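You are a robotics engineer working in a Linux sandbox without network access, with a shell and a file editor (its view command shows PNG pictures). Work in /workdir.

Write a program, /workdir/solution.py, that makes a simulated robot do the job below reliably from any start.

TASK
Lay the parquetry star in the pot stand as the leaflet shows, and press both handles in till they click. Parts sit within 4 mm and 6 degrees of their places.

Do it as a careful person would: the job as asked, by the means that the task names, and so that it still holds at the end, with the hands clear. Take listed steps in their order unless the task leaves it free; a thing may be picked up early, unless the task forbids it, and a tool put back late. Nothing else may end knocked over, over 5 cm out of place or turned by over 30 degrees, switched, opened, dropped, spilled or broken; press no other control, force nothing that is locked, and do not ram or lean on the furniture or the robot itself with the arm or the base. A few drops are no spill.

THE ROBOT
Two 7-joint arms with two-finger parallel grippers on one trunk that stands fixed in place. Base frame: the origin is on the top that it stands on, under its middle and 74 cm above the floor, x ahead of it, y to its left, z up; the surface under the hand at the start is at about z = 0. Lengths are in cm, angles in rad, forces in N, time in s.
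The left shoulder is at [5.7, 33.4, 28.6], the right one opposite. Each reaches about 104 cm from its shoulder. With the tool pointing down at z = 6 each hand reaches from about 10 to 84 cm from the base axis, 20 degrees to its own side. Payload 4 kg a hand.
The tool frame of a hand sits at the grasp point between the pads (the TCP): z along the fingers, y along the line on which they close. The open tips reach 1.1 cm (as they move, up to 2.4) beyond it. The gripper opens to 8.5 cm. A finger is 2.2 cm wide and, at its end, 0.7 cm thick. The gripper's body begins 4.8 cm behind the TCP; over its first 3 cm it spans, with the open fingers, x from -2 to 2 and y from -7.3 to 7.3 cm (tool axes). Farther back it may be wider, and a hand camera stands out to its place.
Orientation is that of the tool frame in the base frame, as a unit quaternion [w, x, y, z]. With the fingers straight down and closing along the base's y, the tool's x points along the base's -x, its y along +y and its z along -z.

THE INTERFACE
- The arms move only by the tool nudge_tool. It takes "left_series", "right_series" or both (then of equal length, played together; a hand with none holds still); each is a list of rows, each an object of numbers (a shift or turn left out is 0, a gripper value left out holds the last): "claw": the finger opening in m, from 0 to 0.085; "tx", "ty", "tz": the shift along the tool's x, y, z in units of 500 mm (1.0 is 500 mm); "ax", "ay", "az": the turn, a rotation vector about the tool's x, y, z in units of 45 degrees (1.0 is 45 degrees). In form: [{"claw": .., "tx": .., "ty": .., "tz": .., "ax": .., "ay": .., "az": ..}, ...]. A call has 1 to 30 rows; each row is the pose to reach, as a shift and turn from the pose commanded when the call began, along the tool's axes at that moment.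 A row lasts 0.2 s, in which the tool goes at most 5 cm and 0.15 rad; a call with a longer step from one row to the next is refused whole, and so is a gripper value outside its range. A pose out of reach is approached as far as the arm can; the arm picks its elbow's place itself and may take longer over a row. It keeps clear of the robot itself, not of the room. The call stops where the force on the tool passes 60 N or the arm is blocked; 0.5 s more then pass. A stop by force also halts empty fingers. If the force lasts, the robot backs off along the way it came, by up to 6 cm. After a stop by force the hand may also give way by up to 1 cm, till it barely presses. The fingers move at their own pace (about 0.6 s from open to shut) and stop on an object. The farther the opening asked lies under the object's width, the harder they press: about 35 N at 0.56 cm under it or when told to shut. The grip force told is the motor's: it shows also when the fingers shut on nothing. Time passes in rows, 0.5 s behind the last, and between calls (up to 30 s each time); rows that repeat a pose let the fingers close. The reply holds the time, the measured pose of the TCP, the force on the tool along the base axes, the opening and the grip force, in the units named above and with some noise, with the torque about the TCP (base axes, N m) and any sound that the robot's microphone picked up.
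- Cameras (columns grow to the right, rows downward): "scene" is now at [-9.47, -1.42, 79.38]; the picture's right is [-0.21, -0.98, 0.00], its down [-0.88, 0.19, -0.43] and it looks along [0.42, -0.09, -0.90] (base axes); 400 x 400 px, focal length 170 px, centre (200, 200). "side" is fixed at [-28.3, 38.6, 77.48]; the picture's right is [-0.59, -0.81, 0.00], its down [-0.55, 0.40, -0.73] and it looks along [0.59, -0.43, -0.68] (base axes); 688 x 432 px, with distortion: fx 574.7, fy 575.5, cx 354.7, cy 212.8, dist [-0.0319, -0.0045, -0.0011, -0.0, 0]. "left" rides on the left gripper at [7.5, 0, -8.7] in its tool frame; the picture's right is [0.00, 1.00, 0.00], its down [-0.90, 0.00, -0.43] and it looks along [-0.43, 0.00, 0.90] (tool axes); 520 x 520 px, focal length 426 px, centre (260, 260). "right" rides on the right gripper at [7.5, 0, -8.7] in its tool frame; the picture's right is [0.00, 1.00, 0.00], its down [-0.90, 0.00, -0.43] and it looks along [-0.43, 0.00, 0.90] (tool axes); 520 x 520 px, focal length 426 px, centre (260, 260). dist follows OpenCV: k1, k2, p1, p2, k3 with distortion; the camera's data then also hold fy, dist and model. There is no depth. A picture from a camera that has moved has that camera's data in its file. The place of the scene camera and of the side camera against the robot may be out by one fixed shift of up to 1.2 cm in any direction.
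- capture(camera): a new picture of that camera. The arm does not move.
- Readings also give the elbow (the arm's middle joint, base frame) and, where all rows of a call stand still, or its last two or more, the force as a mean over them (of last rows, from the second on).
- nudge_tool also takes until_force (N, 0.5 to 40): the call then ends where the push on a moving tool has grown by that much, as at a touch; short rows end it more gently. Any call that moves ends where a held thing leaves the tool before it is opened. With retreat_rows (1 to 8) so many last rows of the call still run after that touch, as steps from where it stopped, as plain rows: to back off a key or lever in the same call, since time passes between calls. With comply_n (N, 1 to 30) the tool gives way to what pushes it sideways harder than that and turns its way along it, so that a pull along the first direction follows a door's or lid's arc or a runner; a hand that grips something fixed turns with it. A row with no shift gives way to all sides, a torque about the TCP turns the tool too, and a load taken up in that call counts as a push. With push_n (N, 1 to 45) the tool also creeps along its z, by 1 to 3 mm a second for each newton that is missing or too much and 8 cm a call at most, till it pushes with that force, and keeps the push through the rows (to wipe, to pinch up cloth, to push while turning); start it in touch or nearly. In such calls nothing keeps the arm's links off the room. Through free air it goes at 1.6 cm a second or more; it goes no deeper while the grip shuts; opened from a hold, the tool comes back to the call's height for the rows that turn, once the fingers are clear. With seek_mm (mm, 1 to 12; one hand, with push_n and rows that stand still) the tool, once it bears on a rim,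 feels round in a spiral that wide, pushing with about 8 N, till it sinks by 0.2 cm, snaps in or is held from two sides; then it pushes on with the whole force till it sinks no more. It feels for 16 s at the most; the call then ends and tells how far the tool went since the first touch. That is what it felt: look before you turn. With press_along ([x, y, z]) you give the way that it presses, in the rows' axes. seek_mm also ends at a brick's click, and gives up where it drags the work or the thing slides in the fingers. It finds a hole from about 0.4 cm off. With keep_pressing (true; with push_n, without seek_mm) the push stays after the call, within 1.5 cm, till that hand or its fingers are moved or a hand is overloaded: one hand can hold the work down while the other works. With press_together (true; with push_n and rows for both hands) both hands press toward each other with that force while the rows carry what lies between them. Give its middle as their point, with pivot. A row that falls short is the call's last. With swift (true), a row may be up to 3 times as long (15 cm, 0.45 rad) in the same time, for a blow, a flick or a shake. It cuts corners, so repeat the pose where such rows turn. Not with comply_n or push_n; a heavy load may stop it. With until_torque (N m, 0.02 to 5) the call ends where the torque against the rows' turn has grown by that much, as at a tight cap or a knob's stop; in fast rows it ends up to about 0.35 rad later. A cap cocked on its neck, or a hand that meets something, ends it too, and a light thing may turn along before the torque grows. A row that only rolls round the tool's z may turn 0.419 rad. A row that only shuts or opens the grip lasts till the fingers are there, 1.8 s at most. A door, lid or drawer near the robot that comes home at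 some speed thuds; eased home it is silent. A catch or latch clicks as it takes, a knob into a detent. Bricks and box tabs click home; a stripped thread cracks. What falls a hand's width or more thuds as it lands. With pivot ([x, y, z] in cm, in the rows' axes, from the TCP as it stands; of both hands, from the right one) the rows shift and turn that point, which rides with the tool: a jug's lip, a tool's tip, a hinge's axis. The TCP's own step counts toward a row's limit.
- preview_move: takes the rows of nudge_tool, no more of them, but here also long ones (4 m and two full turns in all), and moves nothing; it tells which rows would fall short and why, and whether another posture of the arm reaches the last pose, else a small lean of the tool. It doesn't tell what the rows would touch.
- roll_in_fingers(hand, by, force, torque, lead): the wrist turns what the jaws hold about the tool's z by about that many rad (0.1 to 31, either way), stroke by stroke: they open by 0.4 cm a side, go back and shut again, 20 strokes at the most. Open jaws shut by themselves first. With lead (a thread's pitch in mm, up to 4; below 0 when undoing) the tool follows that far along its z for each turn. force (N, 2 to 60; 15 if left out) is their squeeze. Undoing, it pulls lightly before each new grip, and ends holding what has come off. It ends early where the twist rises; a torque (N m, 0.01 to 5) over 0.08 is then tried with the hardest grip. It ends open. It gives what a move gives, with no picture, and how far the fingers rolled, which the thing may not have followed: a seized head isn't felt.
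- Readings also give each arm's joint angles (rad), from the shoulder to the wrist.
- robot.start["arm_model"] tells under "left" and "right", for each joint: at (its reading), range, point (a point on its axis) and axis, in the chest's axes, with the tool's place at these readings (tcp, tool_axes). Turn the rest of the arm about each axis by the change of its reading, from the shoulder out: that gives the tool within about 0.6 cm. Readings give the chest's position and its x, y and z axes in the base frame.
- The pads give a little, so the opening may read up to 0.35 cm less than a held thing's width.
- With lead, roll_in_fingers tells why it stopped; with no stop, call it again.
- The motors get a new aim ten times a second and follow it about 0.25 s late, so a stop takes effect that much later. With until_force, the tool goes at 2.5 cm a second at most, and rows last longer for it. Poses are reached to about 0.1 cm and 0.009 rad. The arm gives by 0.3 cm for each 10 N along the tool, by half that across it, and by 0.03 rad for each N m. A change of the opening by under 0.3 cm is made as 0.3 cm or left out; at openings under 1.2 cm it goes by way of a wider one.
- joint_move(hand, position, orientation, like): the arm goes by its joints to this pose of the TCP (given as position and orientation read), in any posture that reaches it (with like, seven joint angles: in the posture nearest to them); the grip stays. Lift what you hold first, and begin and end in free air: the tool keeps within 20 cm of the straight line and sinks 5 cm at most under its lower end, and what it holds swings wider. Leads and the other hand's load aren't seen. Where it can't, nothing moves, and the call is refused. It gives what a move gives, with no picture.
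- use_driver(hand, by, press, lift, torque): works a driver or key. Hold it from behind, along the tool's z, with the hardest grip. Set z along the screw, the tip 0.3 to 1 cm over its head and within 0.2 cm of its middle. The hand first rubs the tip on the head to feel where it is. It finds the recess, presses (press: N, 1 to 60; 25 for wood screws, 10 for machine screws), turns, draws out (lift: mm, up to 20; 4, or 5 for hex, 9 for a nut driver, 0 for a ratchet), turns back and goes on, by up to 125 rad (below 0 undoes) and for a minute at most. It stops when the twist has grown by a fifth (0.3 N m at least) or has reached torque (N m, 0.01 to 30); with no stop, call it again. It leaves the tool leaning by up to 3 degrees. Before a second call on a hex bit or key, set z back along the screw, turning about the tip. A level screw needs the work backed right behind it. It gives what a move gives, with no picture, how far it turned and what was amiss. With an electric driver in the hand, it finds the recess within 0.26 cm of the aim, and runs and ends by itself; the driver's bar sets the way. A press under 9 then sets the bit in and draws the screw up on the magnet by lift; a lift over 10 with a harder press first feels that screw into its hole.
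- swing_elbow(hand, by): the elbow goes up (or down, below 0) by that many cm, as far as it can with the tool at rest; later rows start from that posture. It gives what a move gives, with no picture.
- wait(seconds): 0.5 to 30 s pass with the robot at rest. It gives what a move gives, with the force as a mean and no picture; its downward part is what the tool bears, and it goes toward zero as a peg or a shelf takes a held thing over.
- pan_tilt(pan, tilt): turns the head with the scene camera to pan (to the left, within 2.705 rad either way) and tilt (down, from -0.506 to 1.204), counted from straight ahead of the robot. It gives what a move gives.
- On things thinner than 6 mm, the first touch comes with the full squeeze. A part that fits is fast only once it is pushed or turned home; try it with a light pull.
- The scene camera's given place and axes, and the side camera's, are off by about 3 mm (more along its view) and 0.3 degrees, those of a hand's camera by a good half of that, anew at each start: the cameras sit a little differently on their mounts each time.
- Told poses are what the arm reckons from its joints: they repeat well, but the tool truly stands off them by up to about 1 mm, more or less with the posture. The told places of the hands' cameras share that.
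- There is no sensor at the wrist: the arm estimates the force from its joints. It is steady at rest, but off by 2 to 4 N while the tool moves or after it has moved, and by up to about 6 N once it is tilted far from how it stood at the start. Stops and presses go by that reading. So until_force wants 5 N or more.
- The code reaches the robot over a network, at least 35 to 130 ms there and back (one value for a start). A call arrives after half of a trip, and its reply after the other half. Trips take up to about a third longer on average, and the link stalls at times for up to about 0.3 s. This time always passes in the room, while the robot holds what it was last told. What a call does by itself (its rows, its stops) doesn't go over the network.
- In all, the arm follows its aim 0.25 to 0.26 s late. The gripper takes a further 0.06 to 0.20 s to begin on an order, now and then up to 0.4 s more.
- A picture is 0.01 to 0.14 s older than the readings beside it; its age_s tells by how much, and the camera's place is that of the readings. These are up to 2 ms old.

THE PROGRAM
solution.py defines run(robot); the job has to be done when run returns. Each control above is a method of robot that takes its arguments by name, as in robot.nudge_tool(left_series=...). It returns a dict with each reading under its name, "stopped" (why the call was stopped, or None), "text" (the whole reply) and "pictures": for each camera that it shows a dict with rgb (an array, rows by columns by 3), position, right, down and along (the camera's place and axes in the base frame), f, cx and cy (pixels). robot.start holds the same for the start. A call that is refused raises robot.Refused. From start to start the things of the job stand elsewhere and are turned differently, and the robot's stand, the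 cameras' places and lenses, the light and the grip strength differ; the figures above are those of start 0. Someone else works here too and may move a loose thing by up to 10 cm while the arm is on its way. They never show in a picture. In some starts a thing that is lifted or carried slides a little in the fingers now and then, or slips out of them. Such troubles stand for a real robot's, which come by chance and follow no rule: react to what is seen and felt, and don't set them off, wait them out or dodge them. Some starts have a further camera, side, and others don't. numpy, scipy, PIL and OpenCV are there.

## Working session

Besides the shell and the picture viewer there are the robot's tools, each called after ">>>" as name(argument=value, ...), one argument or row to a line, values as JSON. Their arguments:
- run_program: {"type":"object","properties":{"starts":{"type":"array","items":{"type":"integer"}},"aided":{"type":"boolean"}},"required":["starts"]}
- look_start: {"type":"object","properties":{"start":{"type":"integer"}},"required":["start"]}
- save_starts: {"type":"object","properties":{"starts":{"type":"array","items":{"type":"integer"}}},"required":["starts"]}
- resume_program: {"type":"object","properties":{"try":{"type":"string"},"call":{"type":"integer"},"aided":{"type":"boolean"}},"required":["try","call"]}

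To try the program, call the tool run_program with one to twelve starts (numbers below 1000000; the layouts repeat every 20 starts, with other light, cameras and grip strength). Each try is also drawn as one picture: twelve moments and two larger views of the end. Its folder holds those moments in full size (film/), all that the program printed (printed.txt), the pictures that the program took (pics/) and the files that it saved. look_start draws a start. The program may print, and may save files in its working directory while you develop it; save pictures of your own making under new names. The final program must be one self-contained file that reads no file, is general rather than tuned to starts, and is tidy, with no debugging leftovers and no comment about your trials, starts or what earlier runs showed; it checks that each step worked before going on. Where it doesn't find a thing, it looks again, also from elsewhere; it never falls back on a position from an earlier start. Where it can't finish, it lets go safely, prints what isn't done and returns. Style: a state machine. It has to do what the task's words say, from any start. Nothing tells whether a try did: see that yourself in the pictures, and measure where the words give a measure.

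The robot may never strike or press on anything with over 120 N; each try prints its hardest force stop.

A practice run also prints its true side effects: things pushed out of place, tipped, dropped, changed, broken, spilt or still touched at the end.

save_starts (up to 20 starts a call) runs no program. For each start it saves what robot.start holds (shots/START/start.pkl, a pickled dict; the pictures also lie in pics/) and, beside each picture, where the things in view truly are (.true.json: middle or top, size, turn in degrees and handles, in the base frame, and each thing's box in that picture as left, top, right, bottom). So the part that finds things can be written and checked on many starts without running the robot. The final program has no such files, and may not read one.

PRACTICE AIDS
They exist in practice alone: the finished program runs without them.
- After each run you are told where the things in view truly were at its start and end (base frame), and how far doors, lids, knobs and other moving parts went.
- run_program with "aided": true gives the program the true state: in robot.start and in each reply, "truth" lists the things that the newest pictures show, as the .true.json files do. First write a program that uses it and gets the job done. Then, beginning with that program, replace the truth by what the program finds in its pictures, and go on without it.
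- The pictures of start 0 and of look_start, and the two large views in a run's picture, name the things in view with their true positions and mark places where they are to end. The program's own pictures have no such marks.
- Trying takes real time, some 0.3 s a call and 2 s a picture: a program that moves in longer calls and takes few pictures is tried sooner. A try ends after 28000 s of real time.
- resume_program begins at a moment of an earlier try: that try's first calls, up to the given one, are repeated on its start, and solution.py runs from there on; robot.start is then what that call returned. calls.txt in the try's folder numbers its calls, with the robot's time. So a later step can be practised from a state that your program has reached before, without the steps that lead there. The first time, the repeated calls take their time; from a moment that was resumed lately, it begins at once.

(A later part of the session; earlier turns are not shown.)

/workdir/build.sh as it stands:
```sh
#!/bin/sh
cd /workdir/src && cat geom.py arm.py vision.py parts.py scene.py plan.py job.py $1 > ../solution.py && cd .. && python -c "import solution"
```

```bash
cd /workdir && cat src/scene.py
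```

```text
# ---------------------------------------------------------------- what is where

ORDER = ("cream", "black", "red", "handle")
HALF_TURN = Pose([0, 0, 0], rot_z(np.pi))


def lattice(x, y, z, step):
    axes = [np.linspace(a, b, 1 + int(np.ceil(abs(b - a) / step))) for a, b in (x, y, z)]
    return np.stack(np.meshgrid(*axes), axis=-1).reshape(-1, 3)


HAND_BODY = np.vstack([lattice((-2.6, 2.6), (-8, 8), (-9.5, -3), 2.2),
                       lattice((6, 10.6), (-2, 2), (-12, -7.7), 2.2),
                       lattice((-6, -3), (-2.5, 2.5), (-12.5, -7.7), 2.5),
                       lattice((3, 8.6), (-5.2, 5.2), (-17, -13), 2.7),
                       lattice((-4.5, 4.5), (-4.5, 4.5), (-35, -10), 3)])
HANDLE_POINTS = np.vstack([HANDLE[0] * [1, 0.4, 1], *HANDLE])[::2]
TILE_POINTS = np.vstack([prism(size * np.vstack([np.linspace(a, b, 5, endpoint=False) for a, b in ring(TILE)]),
                               -TILE_THICKNESS) for size in (1, 0.5)])


@functools.cache
def hand_points(width):
    """Points that fill the hand at this opening, in the tool frame."""
    tip, half = finger_reach(width), width / 2
    finger = np.vstack([lattice((-0.85, 0.85), (half, half + 0.66), (tip, tip), 0.45),
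                        lattice((-1.1, 1.1), (half, half + 0.66), (tip - 3.7, tip - 0.25), 0.7),
                        lattice((-0.8, 0.8), (half + 1.35, half + 1.35), (tip - 3.9, tip - 1.1), 0.8),
                        lattice((-1.8, 1.8), (half, half + 3), (tip - 5.7, tip - 3.9), 1.5)])
    return np.vstack([finger, finger * [1, -1, 1], HAND_BODY])


class Room:
    """Convex obstacles on the table."""

    def __init__(self, solids):
        self.solids = [(s.min(axis=0), s.max(axis=0), ConvexHull(s).equations) for s in solids]

    def gap(self, points, enough=3.0):
        """The least distance of the points from the table and the obstacles, up to `enough`."""
        gap = min(enough, points[:, 2].min())
        for low, high, planes in self.solids:
            near = points[np.all((points > low - gap - 1) & (points < high + gap + 1), axis=1)] if gap > -1 else ()
            if len(near):
                gap = min(gap, (near @ planes[:, :3].T + planes[:, 3]).max(axis=1).min())
        return gap


class Thing:
    """A tile (origin: the middle of its top, x along it) or a handle (the bar's middle, y along it, pegs at -z)."""

    def __init__(self, kind, pose):
        self.kind, self.pose, self.seen_closely = kind, pose, False
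        self.failures, self.failed_arm = 0.0, None
        self.is_handle = kind == "handle"
        self.middle = -UP * (1.0 if self.is_handle else TILE_THICKNESS / 2)
        self.body = self.points()[self.points()[:, 2] > -COLLAR - 0.01] - self.middle

    def fail(self, weight, arm=None):
        self.failures, self.failed_arm = self.failures + weight, arm

    def solids(self):
        return [self.pose(solid) for solid in (HANDLE if self.is_handle else TILE_BODY)]

    def points(self):
        """Points on the thing, in its own frame."""
        return HANDLE_POINTS if self.is_handle else TILE_POINTS

    def shown(self, view):
        """The share of the thing that is in the view, if that looks down on it steeply enough."""
        return view.shows(self.pose(self.points())) * (unit(view.camera.p - self.pose.p)[2] > 0.6)

    def covers(self, other, view):
        """Whether the other thing is of this kind and shows in the same spot of the view."""
        outline = cv2.convexHull(view.project(self.pose(self.points())).astype(np.float32))
        return other.kind == self.kind and cv2.pointPolygonTest(
            outline, view.project(other.pose(other.middle)).tolist(), False) > 0

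    def lies_flat(self):
        return abs(self.pose.tilt - self.is_handle * np.pi / 2) < 1e-3

    def flattened(self, ground, eye):
        """The pose in which the thing lies flat on the level `ground` and looks much the same from `eye`."""
        axis = self.pose.R[:, 2]
        R = turn(swing(axis, unit(axis * [1, 1, 0]) if self.is_handle else UP)) @ self.pose.R
        if self.is_handle:
            R = turn(swing(R[:, 1], unit(R[:, 1] * [1, 1, 0]))) @ R
        sight = self.pose(self.middle) - eye
        height = ground + (BAR_WIDTH if self.is_handle else TILE_THICKNESS) / 2
        return Pose(eye + sight * (height - eye[2]) / sight[2] - R @ self.middle, R)

    def attitudes(self):
        """The ways in which such a thing may lie, lean or stand."""
        if self.is_handle:
            return [rot_z(yaw) @ rot_x(roll) @ rot_y(tilt) for yaw in rad(np.arange(0, 360, 12))
                    for roll in rad([0, 14, -14]) for tilt in rad([0, 65, 90, 115, 140]) if tilt or not roll]
        leans = [tilt * heading(axis) for tilt in rad([18, 36, 60])
                 for axis in rad([0, 30, 90, 150, 180, 210, 270, 330])]
        leans += [np.zeros(3)] + [rad(90) * heading(axis) for axis in rad([30, 150, 210, 330])]
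        return [rot_z(yaw) @ turn(lean) for yaw in rad(np.arange(0, 180, 15)) for lean in leans]


class Place:
    """Where a part belongs, in the stand's frame.

    filled: the part is there; true: it is seen not to lie askew; home: it is felt to be down, or has clicked;
    perched: a tile that seems to be there is felt to stand too high, and counts as loose.
    """

    def __init__(self, kind, pose):
        self.kind, self.pose, self.seen = kind, pose, None
        self.filled = self.true = self.home = self.perched = False
        self.tries = 0


def leaflet_pattern():
    """A cream and black star, red tiles between its points and a handle on each tab."""
    top = TILE_THICKNESS - STAND_DEPTH
    rings = (("cream", (-90, 30, 150), 3.64, 0), ("black", (90, -30, -150), 3.64, 0),
             ("red", range(0, 360, 60), 6.3, 90))
    return ([Place(kind, Pose(radius * heading(rad(angle)) + top * UP, rot_z(rad(angle + across))))
             for kind, angles, radius, across in rings for angle in angles]
            + [Place("handle", Pose((0, side * HOLE_LINE, COLLAR), rot_z(np.pi / 2))) for side in (-1, 1)])


class Scene:
    """The board, the leaflet, the stand with its places, and the loose parts."""

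    def __init__(self, arms):
        self.posts = [np.array([0.0, 0.0, 0.0])] + [arm.shoulder * [1, 1, 0] for arm in arms]
        self.board = self.leaflet = self.stand = None
        self.places, self.loose, self.missing = leaflet_pattern(), [], []

    def laid(self):
        return [Thing(place.kind, self.stand @ place.pose) for place in self.places if place.filled]

    def open_places(self):
        """The places of the step that is due."""
        for kind in ORDER:
            places = [place for place in self.places if place.kind == kind and not place.filled]
            if places:
                return places
        return []

    def room(self, without=None, full_holders=False):
        """The obstacles; with full_holders, a handle is taken to stand in each holder, seen there or not."""
        top = HOLDER_TOP + full_holders * (COLLAR + BAR_WIDTH / 2)
        solids = [self.board(prism(BOARD, -BOARD_TOP)), self.leaflet(LEAFLET),
                  *(self.board(prism(holder, 0, top - BOARD_TOP)) for holder in HOLDERS),
                  *(self.stand(prism(outline, -STAND_HEIGHT)) for outline in (RIM_OUTSIDE, *TABS)),
                  *(post + prism(polygon(6, 8), 0, 12) for post in self.posts)]
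        return Room(solids + [s for thing in self.laid() + self.loose if thing is not without for s in thing.solids()])

    def level(self, points, tiles=()):
        """The heights of what a loose part would lie on at these points, counting the given loose tiles."""
        layers = [(self.board, BOARD, BOARD_TOP), *((self.board, holder, HOLDER_TOP) for holder in HOLDERS),
                  *((self.stand, outline, STAND_TOP) for outline in (RIM_OUTSIDE, *TABS)),
                  (self.stand, RIM_INSIDE, STAND_TOP - STAND_DEPTH),
                  *((tile.pose, 1.04 * TILE, STAND_TOP - STAND_DEPTH + TILE_THICKNESS)
                    for tile in self.laid() if not tile.is_handle),
                  *((tile.pose, TILE, tile.pose.p[2]) for tile in tiles)]
        heights = np.zeros(np.shape(points)[:-1])
        for frame, outline, z in layers:
            offset, way = frame.inverse()(points)[..., None, :2] - outline, np.roll(outline, -1, axis=0) - outline
            inside = np.all(way[:, 0] * offset[..., 1] > way[:, 1] * offset[..., 0], axis=-1)
            heights = np.where(inside, z, heights)
        return heights

    def on_table(self, p, view):
        """Whether the point is on or about the board, and the view shows neither the leaflet nor the robot there."""
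        hiding = [self.leaflet(LEAFLET + (1.2, 0, 0)), *(post + prism(polygon(6, 8), 0, 12) for post in self.posts)]
        return (p[0] > 0 and np.all(np.abs(self.board.inverse()(p)[:2]) < WORK_AREA)
                and view.sees(view.project(p[None]), view.without(hiding, view.whole))[0])

    def over_stand(self, thing):
        x, y, _ = self.stand.inverse()(thing.pose.p)
        return np.hypot(x, y) < 10 or (abs(x) < 6 and abs(y) < 13)

    def sweep(self, start, goal):
        """The bearing of the start from the stand's middle, and the angle round the stand from there to the goal."""
        a, b = (np.arctan2(p[1] - self.stand.p[1], p[0] - self.stand.p[0]) for p in (start, goal))
        return a, wrap(b - a)

    def way_round(self, start, goal, radius=11.5):
        """Corners of a way that keeps outside the stand till it turns in to the goal, so as not to cross laid tiles."""
        bearing, angle = self.sweep(start, goal)
        straight = np.arccos(radius / max(radius, flat_distance(start, self.stand.p)))
        arc = np.arange(abs(angle), min(straight, abs(angle)) - 1e-6, -0.5)[::-1] * np.sign(angle)
        return [self.stand.p * [1, 1, 0] + radius * heading(bearing + a) + goal[2] * UP for a in arc]

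    def refit_stand(self, views, hiding=(), slack=0.25):
        fit = fit_stand(self.stand, views, [*hiding, *(s for thing in self.laid() for s in thing.solids())], slack)
        if fit.match < 0.62 + 0.02 * max(0, 16 - fit.count) or fit.count < 8:
            return False
        self.stand = fit.pose
        return True

    def relocate_stand(self, views, hiding=()):
        """Finds the stand again, also if it has been moved."""
        if self.refit_stand(views, hiding):
            return True
        fit = find_stand(views, self.stand.yaw)
        if fit:
            self.stand = fit.pose
        return fit is not None

    def judge(self, place, views):
        """Notes whether the views show the right tile in the place, and how far it lies off."""
        pose = self.stand @ place.pose
        fit = fit_model(pose, views, tile_top_edges, [0.25, 0.25, 0.2, 0.03, 0.03, 0.06], reaches=(14, 7, 5), sharp=1.3)
        off = pose.inverse() @ fit.pose
        shift, turned = np.hypot(*off.p[:2]), abs(off.yaw)
        place.filled = bool(fit.match > 0.6 and shift < 0.8 and turned < rad(12) and off.p[2] < 1.0
                            and tile_colour(fit.pose, views) == place.kind)
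        place.true = bool(place.filled and shift < 0.25 + 0.025 * place.tries and turned < rad(4 + 0.3 * place.tries))
        place.home, place.seen = place.home and place.filled, fit.pose

    def half_laid(self):
        """A loose tile that lies partly in a free place of its colour, and that place; or None."""
        for place, thing in itertools.product(self.open_places(), self.loose):
            off = (self.stand @ place.pose).inverse() @ thing.pose
            if (place.kind == thing.kind != "handle" and np.hypot(*off.p[:2]) < 2.5 and off.tilt < rad(35)
                    and abs(wrap(off.yaw, np.pi)) < rad(20) and place.tries < 5):
                return thing, place
        return None

    def adopt_handles(self):
        """Counts a loose handle that stands with its pegs in a tab's holes as put there."""
        for place, thing in itertools.product(self.places, list(self.loose)):
            off = (self.stand @ place.pose).inverse() @ thing.pose
            if (place.kind == thing.kind == "handle" and np.linalg.norm(off.p) < 0.5 and off.tilt < rad(10)
                    and abs(wrap(off.yaw, np.pi)) < rad(5)):
                self.loose.remove(thing)
                place.filled, place.true, place.home, place.seen = True, True, False, thing.pose

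    def levels_about(self, points, slack, tiles=()):
        """The levels all round each point, at the distance `slack`."""
        return self.level(points[..., None, :] + ring(polygon(slack, 5), 0.0)[:, 0], tiles)

    def supports(self, thing):
        """The loose tiles on which the part might lie."""
        return [other for other in self.loose if not other.is_handle and other.pose.tilt < rad(15)
                and flat_distance(other.pose.p, thing.pose.p) < 8 and not self.same(thing, other)]

    def unrest(self, thing):
        """How far the part is from resting: sunk into what is under it, afloat, or hanging over its support."""
        points = thing.pose(thing.middle + thing.body)
        sunk = self.levels_about(points, 0.45).min(axis=-1) - points[:, 2]
        touch = self.levels_about(points, 0.45, self.supports(thing)).max(axis=-1) - points[:, 2]
        contacts = points[touch > min(0.0, touch.max()) - 0.15 - 0.4 * np.sin(min(thing.pose.tilt, 0.6)), :2]
        footing = cv2.convexHull(contacts.astype(np.float32))
        inside = cv2.pointPolygonTest(footing, thing.pose(thing.middle)[:2].tolist(), True)
        hanging = 1.5 if thing.pose.tilt > rad(145) else np.clip(-inside, 0, 1.5)
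        return 4 * np.clip(sunk.max() - 0.05, 0, 0.6) + np.clip(-touch.max(), 0, 1) + hanging

    def rate(self, thing, fit, views, patches):
        """How well a part's fit agrees with the edges and colours in the views, and with what it must rest on."""
        beside = [s for other in self.laid() if other.kind == thing.kind for s in other.solids()]
        overlap = np.mean([view.overlap(thing.solids(), patches[view][thing.kind], view.without(beside))
                           for view in views])
        return fit.match * np.sqrt(overlap * np.sqrt(fit.shown)) - 0.13 * self.unrest(thing) + 0.14 * thing.lies_flat()

    def rested(self, thing, eye):
        """The part's pose, moved along the sight from `eye` until it just touches what is under it."""
        pose, sight = thing.pose, thing.pose.p - eye
        for _ in range(2):
            points = pose(thing.middle + thing.body)
            ground = self.levels_about(points, 0.45, self.supports(thing)).min(axis=-1)
            pose = pose.moved(np.max(ground - points[:, 2]) * sight / sight[2])
        return pose

    def fits_near(self, guess, views):
        """Fits of a part near the guess: a free one, and those that rest or lie flat on what is under it.

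        One view alone leaves a handle's distance open, so a known handle is also tried where it was."""
        fit_part, eye = fit_loose_handle if guess.is_handle else fit_tile, views[-1].camera.p
        fits = [fit_part(guess.pose, views)]
        free = Thing(guess.kind, fits[0].pose)
        poses = [self.rested(free, eye)] if fits[0].match > 0.55 and self.unrest(free) > 0.3 else []
        if abs(free.pose.tilt - free.is_handle * np.pi / 2) < rad(45 if free.is_handle else 25):
            grounds = np.unique(self.level(free.pose(free.middle + 0.8 * free.body), self.supports(guess)))
            poses += [free.flattened(ground, eye) for ground in grounds]
        fits += [fit_part(pose, views, resting=True) for pose in poses]
        if guess.is_handle and guess in self.loose and len(views) == 1:
            fits.append(fit_handle(guess.pose, views, (0.1, 0.1, 0.1, 0.03, 0.03, 0.03)))
        return [fit for fit in fits if guess.is_handle or fit.match > 0.62 and fit.shown > 0.45 and (
            fit.pose.tilt > rad(50) or tile_colour(fit.pose, views) == guess.kind and stands_out(fit.pose, views))]

    def outline_guesses(self, view, known):
        """Tiles whose outline shows in the view, more or less level."""
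        for guess in tile_guesses(view):
            pixel = view.project(guess.p)
            if not any(flat_distance(view.back(pixel, tile.pose.p[2]), tile.pose.p) < 1.0 and not tile.is_handle
                       and abs(wrap(guess.yaw - tile.pose.yaw, np.pi)) < rad(20) for tile in known):
                guess = Pose(view.back(pixel, max(2.0, self.level(guess.p) + 1.0)), guess.R)
                colour = tile_colour(guess, [view])
                if colour:
                    yield Thing(colour, guess)

    def patch_guesses(self, view, known, patches):
        """For each patch of a part's colour that the known parts do not explain, the poses that cover it best."""
        for kind in ORDER:
            usable = view.without([s for thing in known if thing.kind == kind for s in thing.solids()])
            patch = patches[kind] & (usable > 0)
            labels, count = ndimage.label(ndimage.binary_dilation(patch, iterations=3 if kind == "handle" else 1))
            for label in range(1, count + 1):
                pixels = np.argwhere(patch & (labels == label))[:, ::-1]
                p = view.back(pixels.mean(axis=0), 2.0)
                area = len(pixels) * (np.linalg.norm(p - view.camera.p) / view.f) ** 2
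                if not (3.5 < area < 36 and self.on_table(p, view) and unit(view.camera.p - p)[2] > 0.6):
                    continue
                model = Thing(kind, Pose(p))
                attitudes = np.array(model.attitudes())
                shapes = model.body @ attitudes.transpose(0, 2, 1)
                sight, middles = (p - view.camera.p) / (p - view.camera.p)[2], np.tile(p, (len(attitudes), 1))
                for _ in range(2):
                    points = middles[:, None] + shapes[:, ::2]
                    ground = self.levels_about(points, 0.6, self.supports(model)).min(axis=-1)
                    middles += np.max(ground - points[..., 2], axis=1, keepdims=True) * sight
                things = [Thing(kind, Pose(middle - R @ model.middle, R)) for middle, R in zip(middles, attitudes)]
                overlaps = np.array([view.overlap(thing.solids(), patch, usable) for thing in things])
                best = []
                for k in np.argsort(-overlaps)[:40]:
                    if overlaps[k] > (0.35 if model.is_handle else 0.6) and all(
                            np.linalg.norm(rotvec(attitudes[k] @ other.pose.R.T)) > 0.4 for other in best):
                        best.append(things[k])
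                yield from (thing for thing in best[:6] if thing.shown(view) > 0.8)

    def find_parts(self, views, known):
        """The loose parts that the views show, besides those known."""
        patches = {view: colour_patches(view) for view in views}
        laid, rated = self.laid(), []

        def consider(guess, source):
            near = [view for view in views if view is not source and guess.shown(view) > 0.5]
            for fit in self.fits_near(guess, near + [source]):
                thing = Thing(guess.kind, fit.pose)
                rated.append((self.rate(thing, fit, near + [source], patches), thing, source))

        def certain():
            return laid + known + [thing for score, thing, _ in rated if score > (0.65 if thing.is_handle else 0.85)]

        for old in self.loose:
            if old not in known:
                consider(old, max(views, key=old.shown))
        for view in views:
            for guess in self.outline_guesses(view, certain()):
                if self.on_table(guess.pose.p, view) and guess.shown(view):
                    consider(guess, view)
        for view in views:
            for guess in self.patch_guesses(view, certain(), patches[view]):
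                consider(guess, view)
        parts = []
        for score, thing, view in sorted(rated, key=lambda entry: -entry[0]):
            if (score > (0.3 if thing.is_handle else 0.48) and not self.is_laid(thing)
                    and not any(other.covers(thing, view) for other in known + parts)):
                parts.append(thing)
        return parts

    @staticmethod
    def same(a, b, within=3.0):
        return a.kind == b.kind and flat_distance(a.pose(a.middle), b.pose(b.middle)) < within

    def is_laid(self, thing):
        """Whether the part is one of those laid, and not another tile on top of it."""
        return any(self.same(thing, part, 1.5) and (part.is_handle or thing.pose.p[2] < part.pose.p[2] + 1.05)
                   for part in self.laid())

    def scan(self, views):
        """Brings the list of loose parts up to date with what the views show."""
        self.loose = [old for old in self.loose if not self.is_laid(old)]
        unseen = [old for old in self.loose if max(map(old.shown, views)) < 0.9]
        found = self.find_parts(views, unseen)
        self.missing += [old for old in self.loose if old not in unseen]
        self.loose = unseen
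        for new in found:
            thing = min((old for old in self.missing if self.same(old, new)), default=new,
                        key=lambda old: flat_distance(old.pose.p, new.pose.p))
            if thing is not new:
                self.missing.remove(thing)
                thing.pose = min((new.pose, new.pose @ HALF_TURN),
                                 key=lambda pose: np.linalg.norm(rotvec(pose.R @ thing.pose.R.T)))
            self.loose.append(thing)
```

>>> run_program(
  starts=[6018,6012,6038,6032],
)

```text
start 6018: the program ran to its end; ended at 971 s after 650 calls; force stops 0; side effects: none; picture: runs/049_start6018/film.png
truly, at the start (base frame, cm): cream diamond middle [27.1, 27.6, 1.2], turned 97.0 degrees; black diamond middle [15.9, 5.8, 1.6], turned -153.0 degrees; cream diamond middle [18.2, -33.7, 1.6], turned -14.0 degrees; black diamond middle [27.0, -27.1, 1.6], turned 24.0 degrees; cream diamond middle [35.8, 6.5, 1.6], turned -8.0 degrees; black diamond middle [35.8, -33.7, 1.6], turned -8.0 degrees; red diamond middle [27.0, 7.1, 1.6], turned 24.0 degrees; red diamond middle [18.2, 13.7, 1.6], turned -14.0 degrees; red diamond middle [38.7, 21.1, 1.6], turned -63.0 degrees; red diamond middle [18.2, -26.5, 1.6], turned -14.0 degrees; red diamond middle [35.8, -26.5, 1.6], turned -8.0 degrees; red diamond middle [27.0, -34.3, 1.6], turned 24.0 degrees; bar handle middle [32.6, 24.0, 1.5], turned -150.0 degrees; bar handle middle [34.3, -41.7, 1.5], turned 54.0 degrees; parquetry leaflet middle [54.0, -9.3, 13.3], turned -96.0 degrees; pot stand middle [27.0, -10.0, 1.8], turned -90.0 degrees
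truly, at the end (base frame, cm): cream diamond middle [23.9, -8.2, 2.6], turned -30.0 degrees; black diamond middle [27.1, -6.4, 2.6], turned -90.0 degrees; cream diamond middle [26.9, -13.5, 2.6], turned -90.0 degrees; black diamond middle [23.8, -11.8, 2.6], turned 30.0 degrees; cream diamond middle [30.2, -8.2, 2.6], turned 30.0 degrees; black diamond middle [30.1, -11.8, 2.6], turned -30.0 degrees; red diamond middle [30.2, -4.5, 2.6], turned -30.0 degrees; red diamond middle [33.3, -10.1, 2.6], turned 91.0 degrees; red diamond middle [23.9, -4.6, 2.6], turned -150.0 degrees; red diamond middle [20.7, -9.9, 2.6], turned -90.0 degrees; red diamond middle [30.1, -15.4, 2.6], turned 30.0 degrees; red diamond middle [23.9, -15.4, 2.6], turned -30.0 degrees; bar handle middle [27.0, -0.2, 3.8], turned 90.0 degrees; bar handle middle [27.0, -19.8, 3.8], turned -90.0 degrees
The star is laid and both handles have clicked.
971s sim 1091s real {'retract': 1, 'survey': 1, 'approach': 16, 'pick': 14, 'lay': 12, 'feel': 12, 'search': 1, 'inspect': 2, 'insert': 2, 'press': 2}

start 6012: the program ran to its end; ended at 862 s after 632 calls; force stops 0; side effects: none; picture: runs/049_start6012/film.png
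truly, at the start (base frame, cm): cream diamond middle [27.0, 19.3, 1.6], turned 24.0 degrees; black diamond middle [18.2, 11.5, 1.6], turned -14.0 degrees; cream diamond middle [18.2, -28.7, 1.6], turned -14.0 degrees; black diamond middle [27.0, -22.1, 1.6], turned 24.0 degrees; cream diamond middle [39.7, 15.7, 1.6], turned -130.0 degrees; black diamond middle [35.8, -28.7, 1.6], turned -8.0 degrees; red diamond middle [27.0, 12.1, 1.6], turned 24.0 degrees; red diamond middle [18.2, 18.7, 1.6], turned -14.0 degrees; red diamond middle [41.6, 24.5, 1.3], turned 146.0 degrees; red diamond middle [18.2, -21.5, 1.6], turned -14.0 degrees; red diamond middle [35.8, -21.5, 1.6], turned -8.0 degrees; red diamond middle [27.0, -29.3, 1.6], turned 24.0 degrees; bar handle middle [33.9, 26.8, 1.5], turned 4.0 degrees; bar handle middle [36.5, -36.8, 1.5], turned -179.0 degrees; parquetry leaflet middle [55.6, -6.7, 13.3], turned -87.0 degrees; pot stand middle [27.0, -5.0, 1.8], turned -90.0 degrees
truly, at the end (base frame, cm): cream diamond middle [23.9, -3.2, 2.6], turned -30.0 degrees; black diamond middle [27.0, -1.4, 2.6], turned -90.0 degrees; cream diamond middle [27.0, -8.6, 2.6], turned -90.0 degrees; black diamond middle [30.1, -6.8, 2.6], turned -30.0 degrees; cream diamond middle [30.1, -3.2, 2.6], turned -150.0 degrees; black diamond middle [23.9, -6.8, 2.6], turned 30.0 degrees; red diamond middle [23.9, 0.5, 2.6], turned 29.0 degrees; red diamond middle [33.2, -5.0, 2.6], turned 90.0 degrees; red diamond middle [30.2, 0.5, 2.6], turned 150.0 degrees; red diamond middle [20.8, -5.0, 2.6], turned -89.0 degrees; red diamond middle [30.1, -10.4, 2.6], turned 30.0 degrees; red diamond middle [23.9, -10.4, 2.6], turned -30.0 degrees; bar handle middle [27.0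, 4.8, 3.8], turned -90.0 degrees; bar handle middle [27.0, -14.8, 3.8], turned 90.0 degrees
The star is laid and both handles have clicked.
862s sim 973s real {'retract': 1, 'survey': 1, 'approach': 16, 'pick': 15, 'lay': 12, 'feel': 12, 'search': 1, 'inspect': 2, 'insert': 2, 'press': 2, 'put_aside': 1}

start 6038: the program ran to its end; ended at 934 s after 647 calls; force stops 0; side effects: none; picture: runs/049_start6038/film.png
truly, at the start (base frame, cm): cream diamond middle [27.1, 27.6, 1.2], turned 97.0 degrees; black diamond middle [15.9, 5.8, 1.6], turned -153.0 degrees; cream diamond middle [18.2, -33.7, 1.6], turned -14.0 degrees; black diamond middle [27.0, -27.1, 1.6], turned 24.0 degrees; cream diamond middle [35.8, 6.5, 1.6], turned -8.0 degrees; black diamond middle [35.8, -33.7, 1.6], turned -8.0 degrees; red diamond middle [27.0, 7.1, 1.6], turned 24.0 degrees; red diamond middle [18.2, 13.7, 1.6], turned -14.0 degrees; red diamond middle [38.7, 21.1, 1.6], turned -63.0 degrees; red diamond middle [18.2, -26.5, 1.6], turned -14.0 degrees; red diamond middle [35.8, -26.5, 1.6], turned -8.0 degrees; red diamond middle [27.0, -34.3, 1.6], turned 24.0 degrees; bar handle middle [32.6, 24.0, 1.5], turned -150.0 degrees; bar handle middle [34.3, -41.7, 1.5], turned 54.0 degrees; parquetry leaflet middle [54.0, -9.3, 13.3], turned -96.0 degrees; pot stand middle [27.0, -10.0, 1.8], turned -90.0 degrees
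truly, at the end (base frame, cm): cream diamond middle [23.9, -8.1, 2.6], turned -30.0 degrees; black diamond middle [27.0, -6.3, 2.6], turned -90.0 degrees; cream diamond middle [27.1, -13.6, 2.6], turned -90.0 degrees; black diamond middle [24.0, -11.9, 2.6], turned 30.0 degrees; cream diamond middle [30.0, -8.2, 2.6], turned 30.0 degrees; black diamond middle [30.2, -11.8, 2.6], turned -30.0 degrees; red diamond middle [30.2, -4.6, 2.6], turned -30.0 degrees; red diamond middle [33.2, -9.8, 2.6], turned 90.0 degrees; red diamond middle [23.8, -4.5, 2.6], turned -150.0 degrees; red diamond middle [20.9, -10.0, 2.6], turned -91.0 degrees; red diamond middle [30.2, -15.5, 2.6], turned 30.0 degrees; red diamond middle [23.8, -15.5, 2.6], turned -30.0 degrees; bar handle middle [27.0, -0.2, 3.8], turned 90.0 degrees; bar handle middle [27.0, -19.8, 3.8], turned -90.0 degrees
The star is laid and both handles have clicked.
934s sim 1049s real {'retract': 1, 'survey': 1, 'approach': 15, 'pick': 14, 'lay': 12, 'feel': 12, 'inspect': 2, 'insert': 2, 'press': 2}

start 6032: the program ran to its end; ended at 1414 s after 960 calls; force stops 0; side effects: none; picture: runs/049_start6032/film.png
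truly, at the start (base frame, cm): cream diamond middle [27.0, 19.3, 1.6], turned 24.0 degrees; black diamond middle [18.2, 11.5, 1.6], turned -14.0 degrees; cream diamond middle [18.2, -28.7, 1.6], turned -14.0 degrees; black diamond middle [27.0, -22.1, 1.6], turned 24.0 degrees; cream diamond middle [39.7, 15.7, 1.6], turned -130.0 degrees; black diamond middle [35.8, -28.7, 1.6], turned -8.0 degrees; red diamond middle [27.0, 12.1, 1.6], turned 24.0 degrees; red diamond middle [18.2, 18.7, 1.6], turned -14.0 degrees; red diamond middle [41.6, 24.5, 1.3], turned 146.0 degrees; red diamond middle [18.2, -21.5, 1.6], turned -14.0 degrees; red diamond middle [35.8, -21.5, 1.6], turned -8.0 degrees; red diamond middle [27.0, -29.3, 1.6], turned 24.0 degrees; bar handle middle [33.9, 26.8, 1.5], turned 4.0 degrees; bar handle middle [36.5, -36.8, 1.5], turned -179.0 degrees; parquetry leaflet middle [55.6, -6.7, 13.3], turned -87.0 degrees; pot stand middle [27.0, -5.0, 1.8], turned -90.0 degrees
truly, at the end (base frame, cm): cream diamond middle [23.9, -3.2, 2.6], turned -30.0 degrees; black diamond middle [27.0, -1.3, 2.6], turned -90.0 degrees; cream diamond middle [27.0, -8.7, 2.6], turned -90.0 degrees; black diamond middle [30.1, -6.8, 2.6], turned -30.0 degrees; cream diamond middle [30.1, -3.1, 2.6], turned -150.0 degrees; black diamond middle [23.9, -6.8, 2.6], turned 30.0 degrees; red diamond middle [23.9, 0.5, 2.6], turned 30.0 degrees; red diamond middle [30.2, 0.5, 2.6], turned 150.0 degrees; red diamond middle [33.3, -5.0, 2.6], turned 91.0 degrees; red diamond middle [20.7, -5.0, 2.6], turned -90.0 degrees; red diamond middle [30.1, -10.5, 2.6], turned 30.0 degrees; red diamond middle [23.8, -10.4, 2.6], turned -30.0 degrees; bar handle middle [27.0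, 4.8, 3.8], turned -90.0 degrees; bar handle middle [27.0, -14.8, 3.8], turned 90.0 degrees
The star is laid and both handles have clicked.
1414s sim 1481s real {'retract': 1, 'survey': 1, 'approach': 24, 'pick': 23, 'lay': 13, 'feel': 16, 'lost': 2, 'search': 7, 'inspect': 7, 'slide': 4, 'withdraw': 1, 'refuse': 1, 'insert': 2, 'press': 2, 'put_aside': 1}
```

View /workdir/runs/049_start6018/film.png

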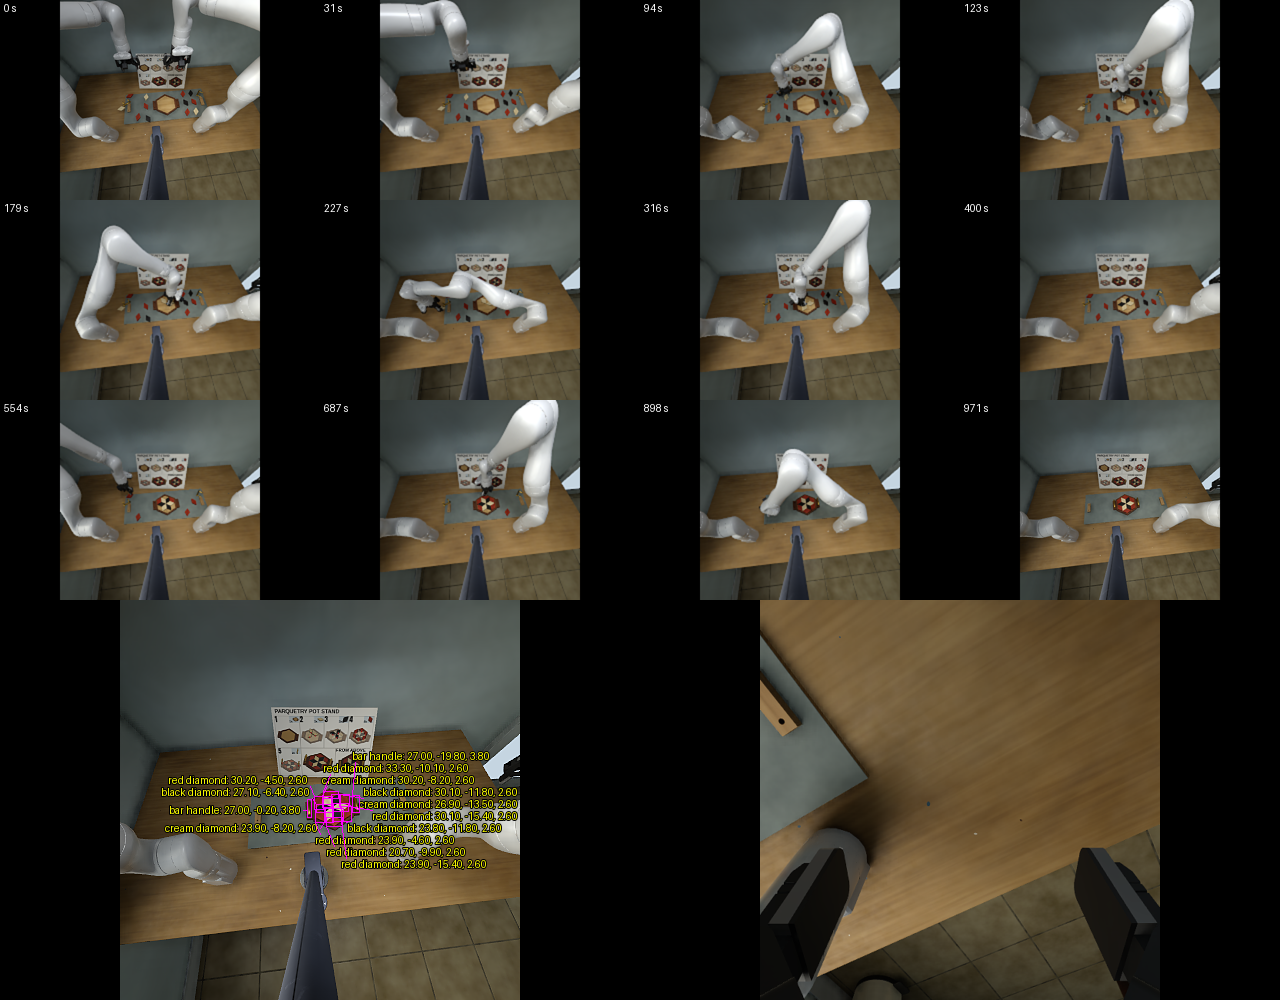

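```bash
cd /workdir && grep -v '^    \[' runs/049_start6032/log.txt | grep -v 'choose>' | grep -v 'carry>align\|align>lay\|approach>pick\|pick>carry\|lay>check\|feel>choose' | cut -c1-190 | head -70; grep 'heard=\w*[tT]hud\|stopped=[^N]' runs/049_start6032/log.txt | cut -c1-200 | head -20
```

```text
   0     2s retract>survey  cpu 0.0
   2    52s survey>choose cream:3 black:3 red:6 handle:2 cpu 28.0
  61   116s check>choose  off [-0.04  0.1   0.25] -0.4 cpu 0.2
  97   163s check>choose  off [-0.04 -0.07  0.26] -0.0 cpu 0.2
 142   224s check>choose  off [-0.11  0.    0.17] -0.2 cpu 0.2
 182   272s check>choose  off [ 0.01 -0.03  0.23] 0.1 cpu 0.2
 220   318s check>choose  off [-0.16 -0.1   0.26] 0.7 cpu 0.2
 250   366s carry>lost  cpu 0.0
 252   366s lost>search  cpu 0.0
 253   382s search>inspect black [21.89  9.05  2.22]  cpu 3.0
 264   399s inspect>choose DDD.DD........[] cpu 3.6
 282   430s pick>search  cpu 0.0
 296   446s search>inspect black [21.85  9.17  2.22]  cpu 3.1
 307   463s inspect>choose DDD.tD........[] cpu 2.9
 317   481s slide>check  cpu 0.1
 325   488s check>choose  off [0.26 0.07 0.11] 0.6 cpu 0.2
 348   533s pick>search  cpu 0.0
 362   547s search>inspect black [21.54  9.27  2.24]  cpu 3.0
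 372   566s inspect>choose DDD.tD........[] cpu 2.6
 384   581s slide>check  cpu 0.1
 391   588s check>choose  off [0.06 0.03 0.23] 0.3 cpu 0.2
 413   633s pick>search  cpu 0.0
 427   647s search>choose black [21.45  9.44  2.23]  cpu 3.2
 463   699s check>choose  off [-0.25  0.07  0.31] -0.1 cpu 0.2
 475   714s slide>check  cpu 0.0
 481   720s check>choose  off [0.21 0.01 0.1 ] -0.4 cpu 0.2
 519   768s check>choose  off [ 0.06 -0.03  0.17] -0.3 cpu 0.2
 560   823s check>choose  off [-0.2  -0.01  0.2 ] 0.5 cpu 0.2
 586   858s lay>withdraw  hold [ 0.    0.01 -0.01] [-0.15  0.22 -0.12] stand [27.01 -4.92  2.62] 0.1 cpu 0.0
 587   859s withdraw>lost  cpu 0.0
 588   860s lost>search  cpu 0.0
 589   874s search>inspect red [ 23.12 -11.33   3.92]  cpu 3.5
 599   893s inspect>choose DDDDDD..D..D..[('red', array([ 23.18, -11.26,   3.94]))] cpu 1.6
 631   926s check>choose  off [-0.01 -0.06  0.16] -0.5 cpu 0.1
 648   950s pick>search  cpu 0.0
 654   964s search>choose red [41.81 24.66  2.06]  cpu 3.2
 685  1000s check>choose  off [ 0.09 -0.09  0.18] -0.4 cpu 0.2
 707  1034s pick>refuse  cpu 0.0
 708  1034s refuse>choose  cpu 0.0
 731  1072s check>choose  off [ 0.06 -0.02  0.3 ] 0.5 cpu 0.2
 745  1095s approach>choose  cpu 1.7
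 782  1147s check>choose  off [-0.02 -0.03  0.13] 0.0 cpu 0.2
 793  1172s inspect>choose DDDDDDDDDDDD..[] cpu 2.4
 819  1198s align>insert  hold [0.09 0.05 0.07] [-0.46 -0.65 -0.08] stand [27.1  -4.96  2.57] -0.1 cpu 0.7
 820  1206s insert>choose  hold [0.07 0.06 0.06] [-0.61 -1.17 -0.2 ] stand [27.1  -4.96  2.57] -0.1 cpu 0.6
 825  1228s press>choose  cpu 0.2
 850  1255s pick>put_aside  cpu 0.0
 857  1265s put_aside>choose  cpu 0.6
 869  1283s pick>search  cpu 0.0
 876  1296s search>choose handle [ 33.9  -28.85   1.45]  cpu 4.4
 901  1320s align>insert  hold [-0.01 -0.01  0.03] [ 0.11 -0.81  0.15] stand [27.02 -4.98  2.57] -0.0 cpu 0.6
 902  1330s insert>choose  hold [-0.   -0.01  0.03] [ 0.01 -0.66 -0.02] stand [27.02 -4.98  2.57] -0.0 cpu 0.8
 908  1347s press>choose  cpu 0.2
 918  1362s inspect>choose DDDDDDtDDDDDDD[] cpu 2.5
 929  1374s slide>check  cpu 0.0
 935  1381s check>choose  off [ 0.13 -0.16  0.2 ] 0.7 cpu 0.2
 946  1403s inspect>choose DDDDDDDDDDDDDD[] cpu 2.1
    [252] nudge_tool stopped=stopped in row 9 (right hand): the held thing left the tool; the commanded pose is now the measured one heard=None F=[3.0, -1.7, 1.1] [-1.2, -0.5, 0.3]
    [294] nudge_tool stopped=stopped in row 3 (right hand): the held thing left the tool; the commanded pose is now the measured one heard=None F=[3.1, -1.7, 1.1] [-0.1, -0.2, -1.4]
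    [425] nudge_tool stopped=stopped in row 3 (right hand): the held thing left the tool; the commanded pose is now the measured one heard=None F=[2.7, -0.3, -1.0] [-0.7, -0.5, -2.5]
    [587] nudge_tool stopped=stopped in row 1 (left hand): the held thing left the tool; the commanded pose is now the measured one heard=None F=[2.7, -0.3, 1.5] [1.7, -0.6, -1.1]
    [832] nudge_tool stopped=stopped in row 11 (left hand): the force on the tool changed by as much as was asked; the commanded pose now lies on the row's line, as far along as the tool got heard=Non
    [874] nudge_tool stopped=stopped in row 3 (right hand): the held thing left the tool; the commanded pose is now the measured one heard=None F=[2.3, -0.8, -0.5] [0.8, -0.1, -1.9]
    [914] nudge_tool stopped=stopped in row 10 (right hand): the force on the tool changed by as much as was asked; the commanded pose now lies on the row's line, as far along as the tool got heard=No
```

```bash
cd /workdir && ./build.sh && cp solution.py v/final_candidate3.py && awk 'length>120' solution.py; wc -l solution.py; grep -n "open(\|pickle\|truth\|print(" solution.py; head -40 solution.py
```

```text
2143 solution.py
2139:        print("Not done: " + "; ".join(missing) if missing else "The star is laid and both handles have clicked.")
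"""Lays the parquetry star in the pot stand and presses both handles in.

The hand cameras survey the table, and models of the parts are fitted to the edges in their pictures. In the
leaflet's order (cream, black, red, handles) each part is looked at closely, taken, measured in the fingers
and brought to its place. Each tile is then checked by sight and by touch, and each handle by its click.
A part that has been moved or has slipped is looked for again. The states are the methods of `Job`.
"""

import contextlib
import copy
import functools
import itertools

import cv2
import numpy as np
from scipy import ndimage
from scipy.spatial import ConvexHull
from scipy.spatial.transform import Rotation

# ---------------------------------------------------------------- geometry (cm, rad)

UP = np.array([0.0, 0.0, 1.0])
TOOL_DOWN = np.diag([-1.0, 1.0, -1.0])
rad = np.radians


def turn(vector):
    return Rotation.from_rotvec(vector).as_matrix()


def rot_x(angle):
    c, s = np.cos(angle), np.sin(angle)
    return np.array([[1, 0, 0], [0, c, -s], [0, s, c]])


def rot_y(angle):
    c, s = np.cos(angle), np.sin(angle)
    return np.array([[c, 0, s], [0, 1, 0], [-s, 0, c]])
```

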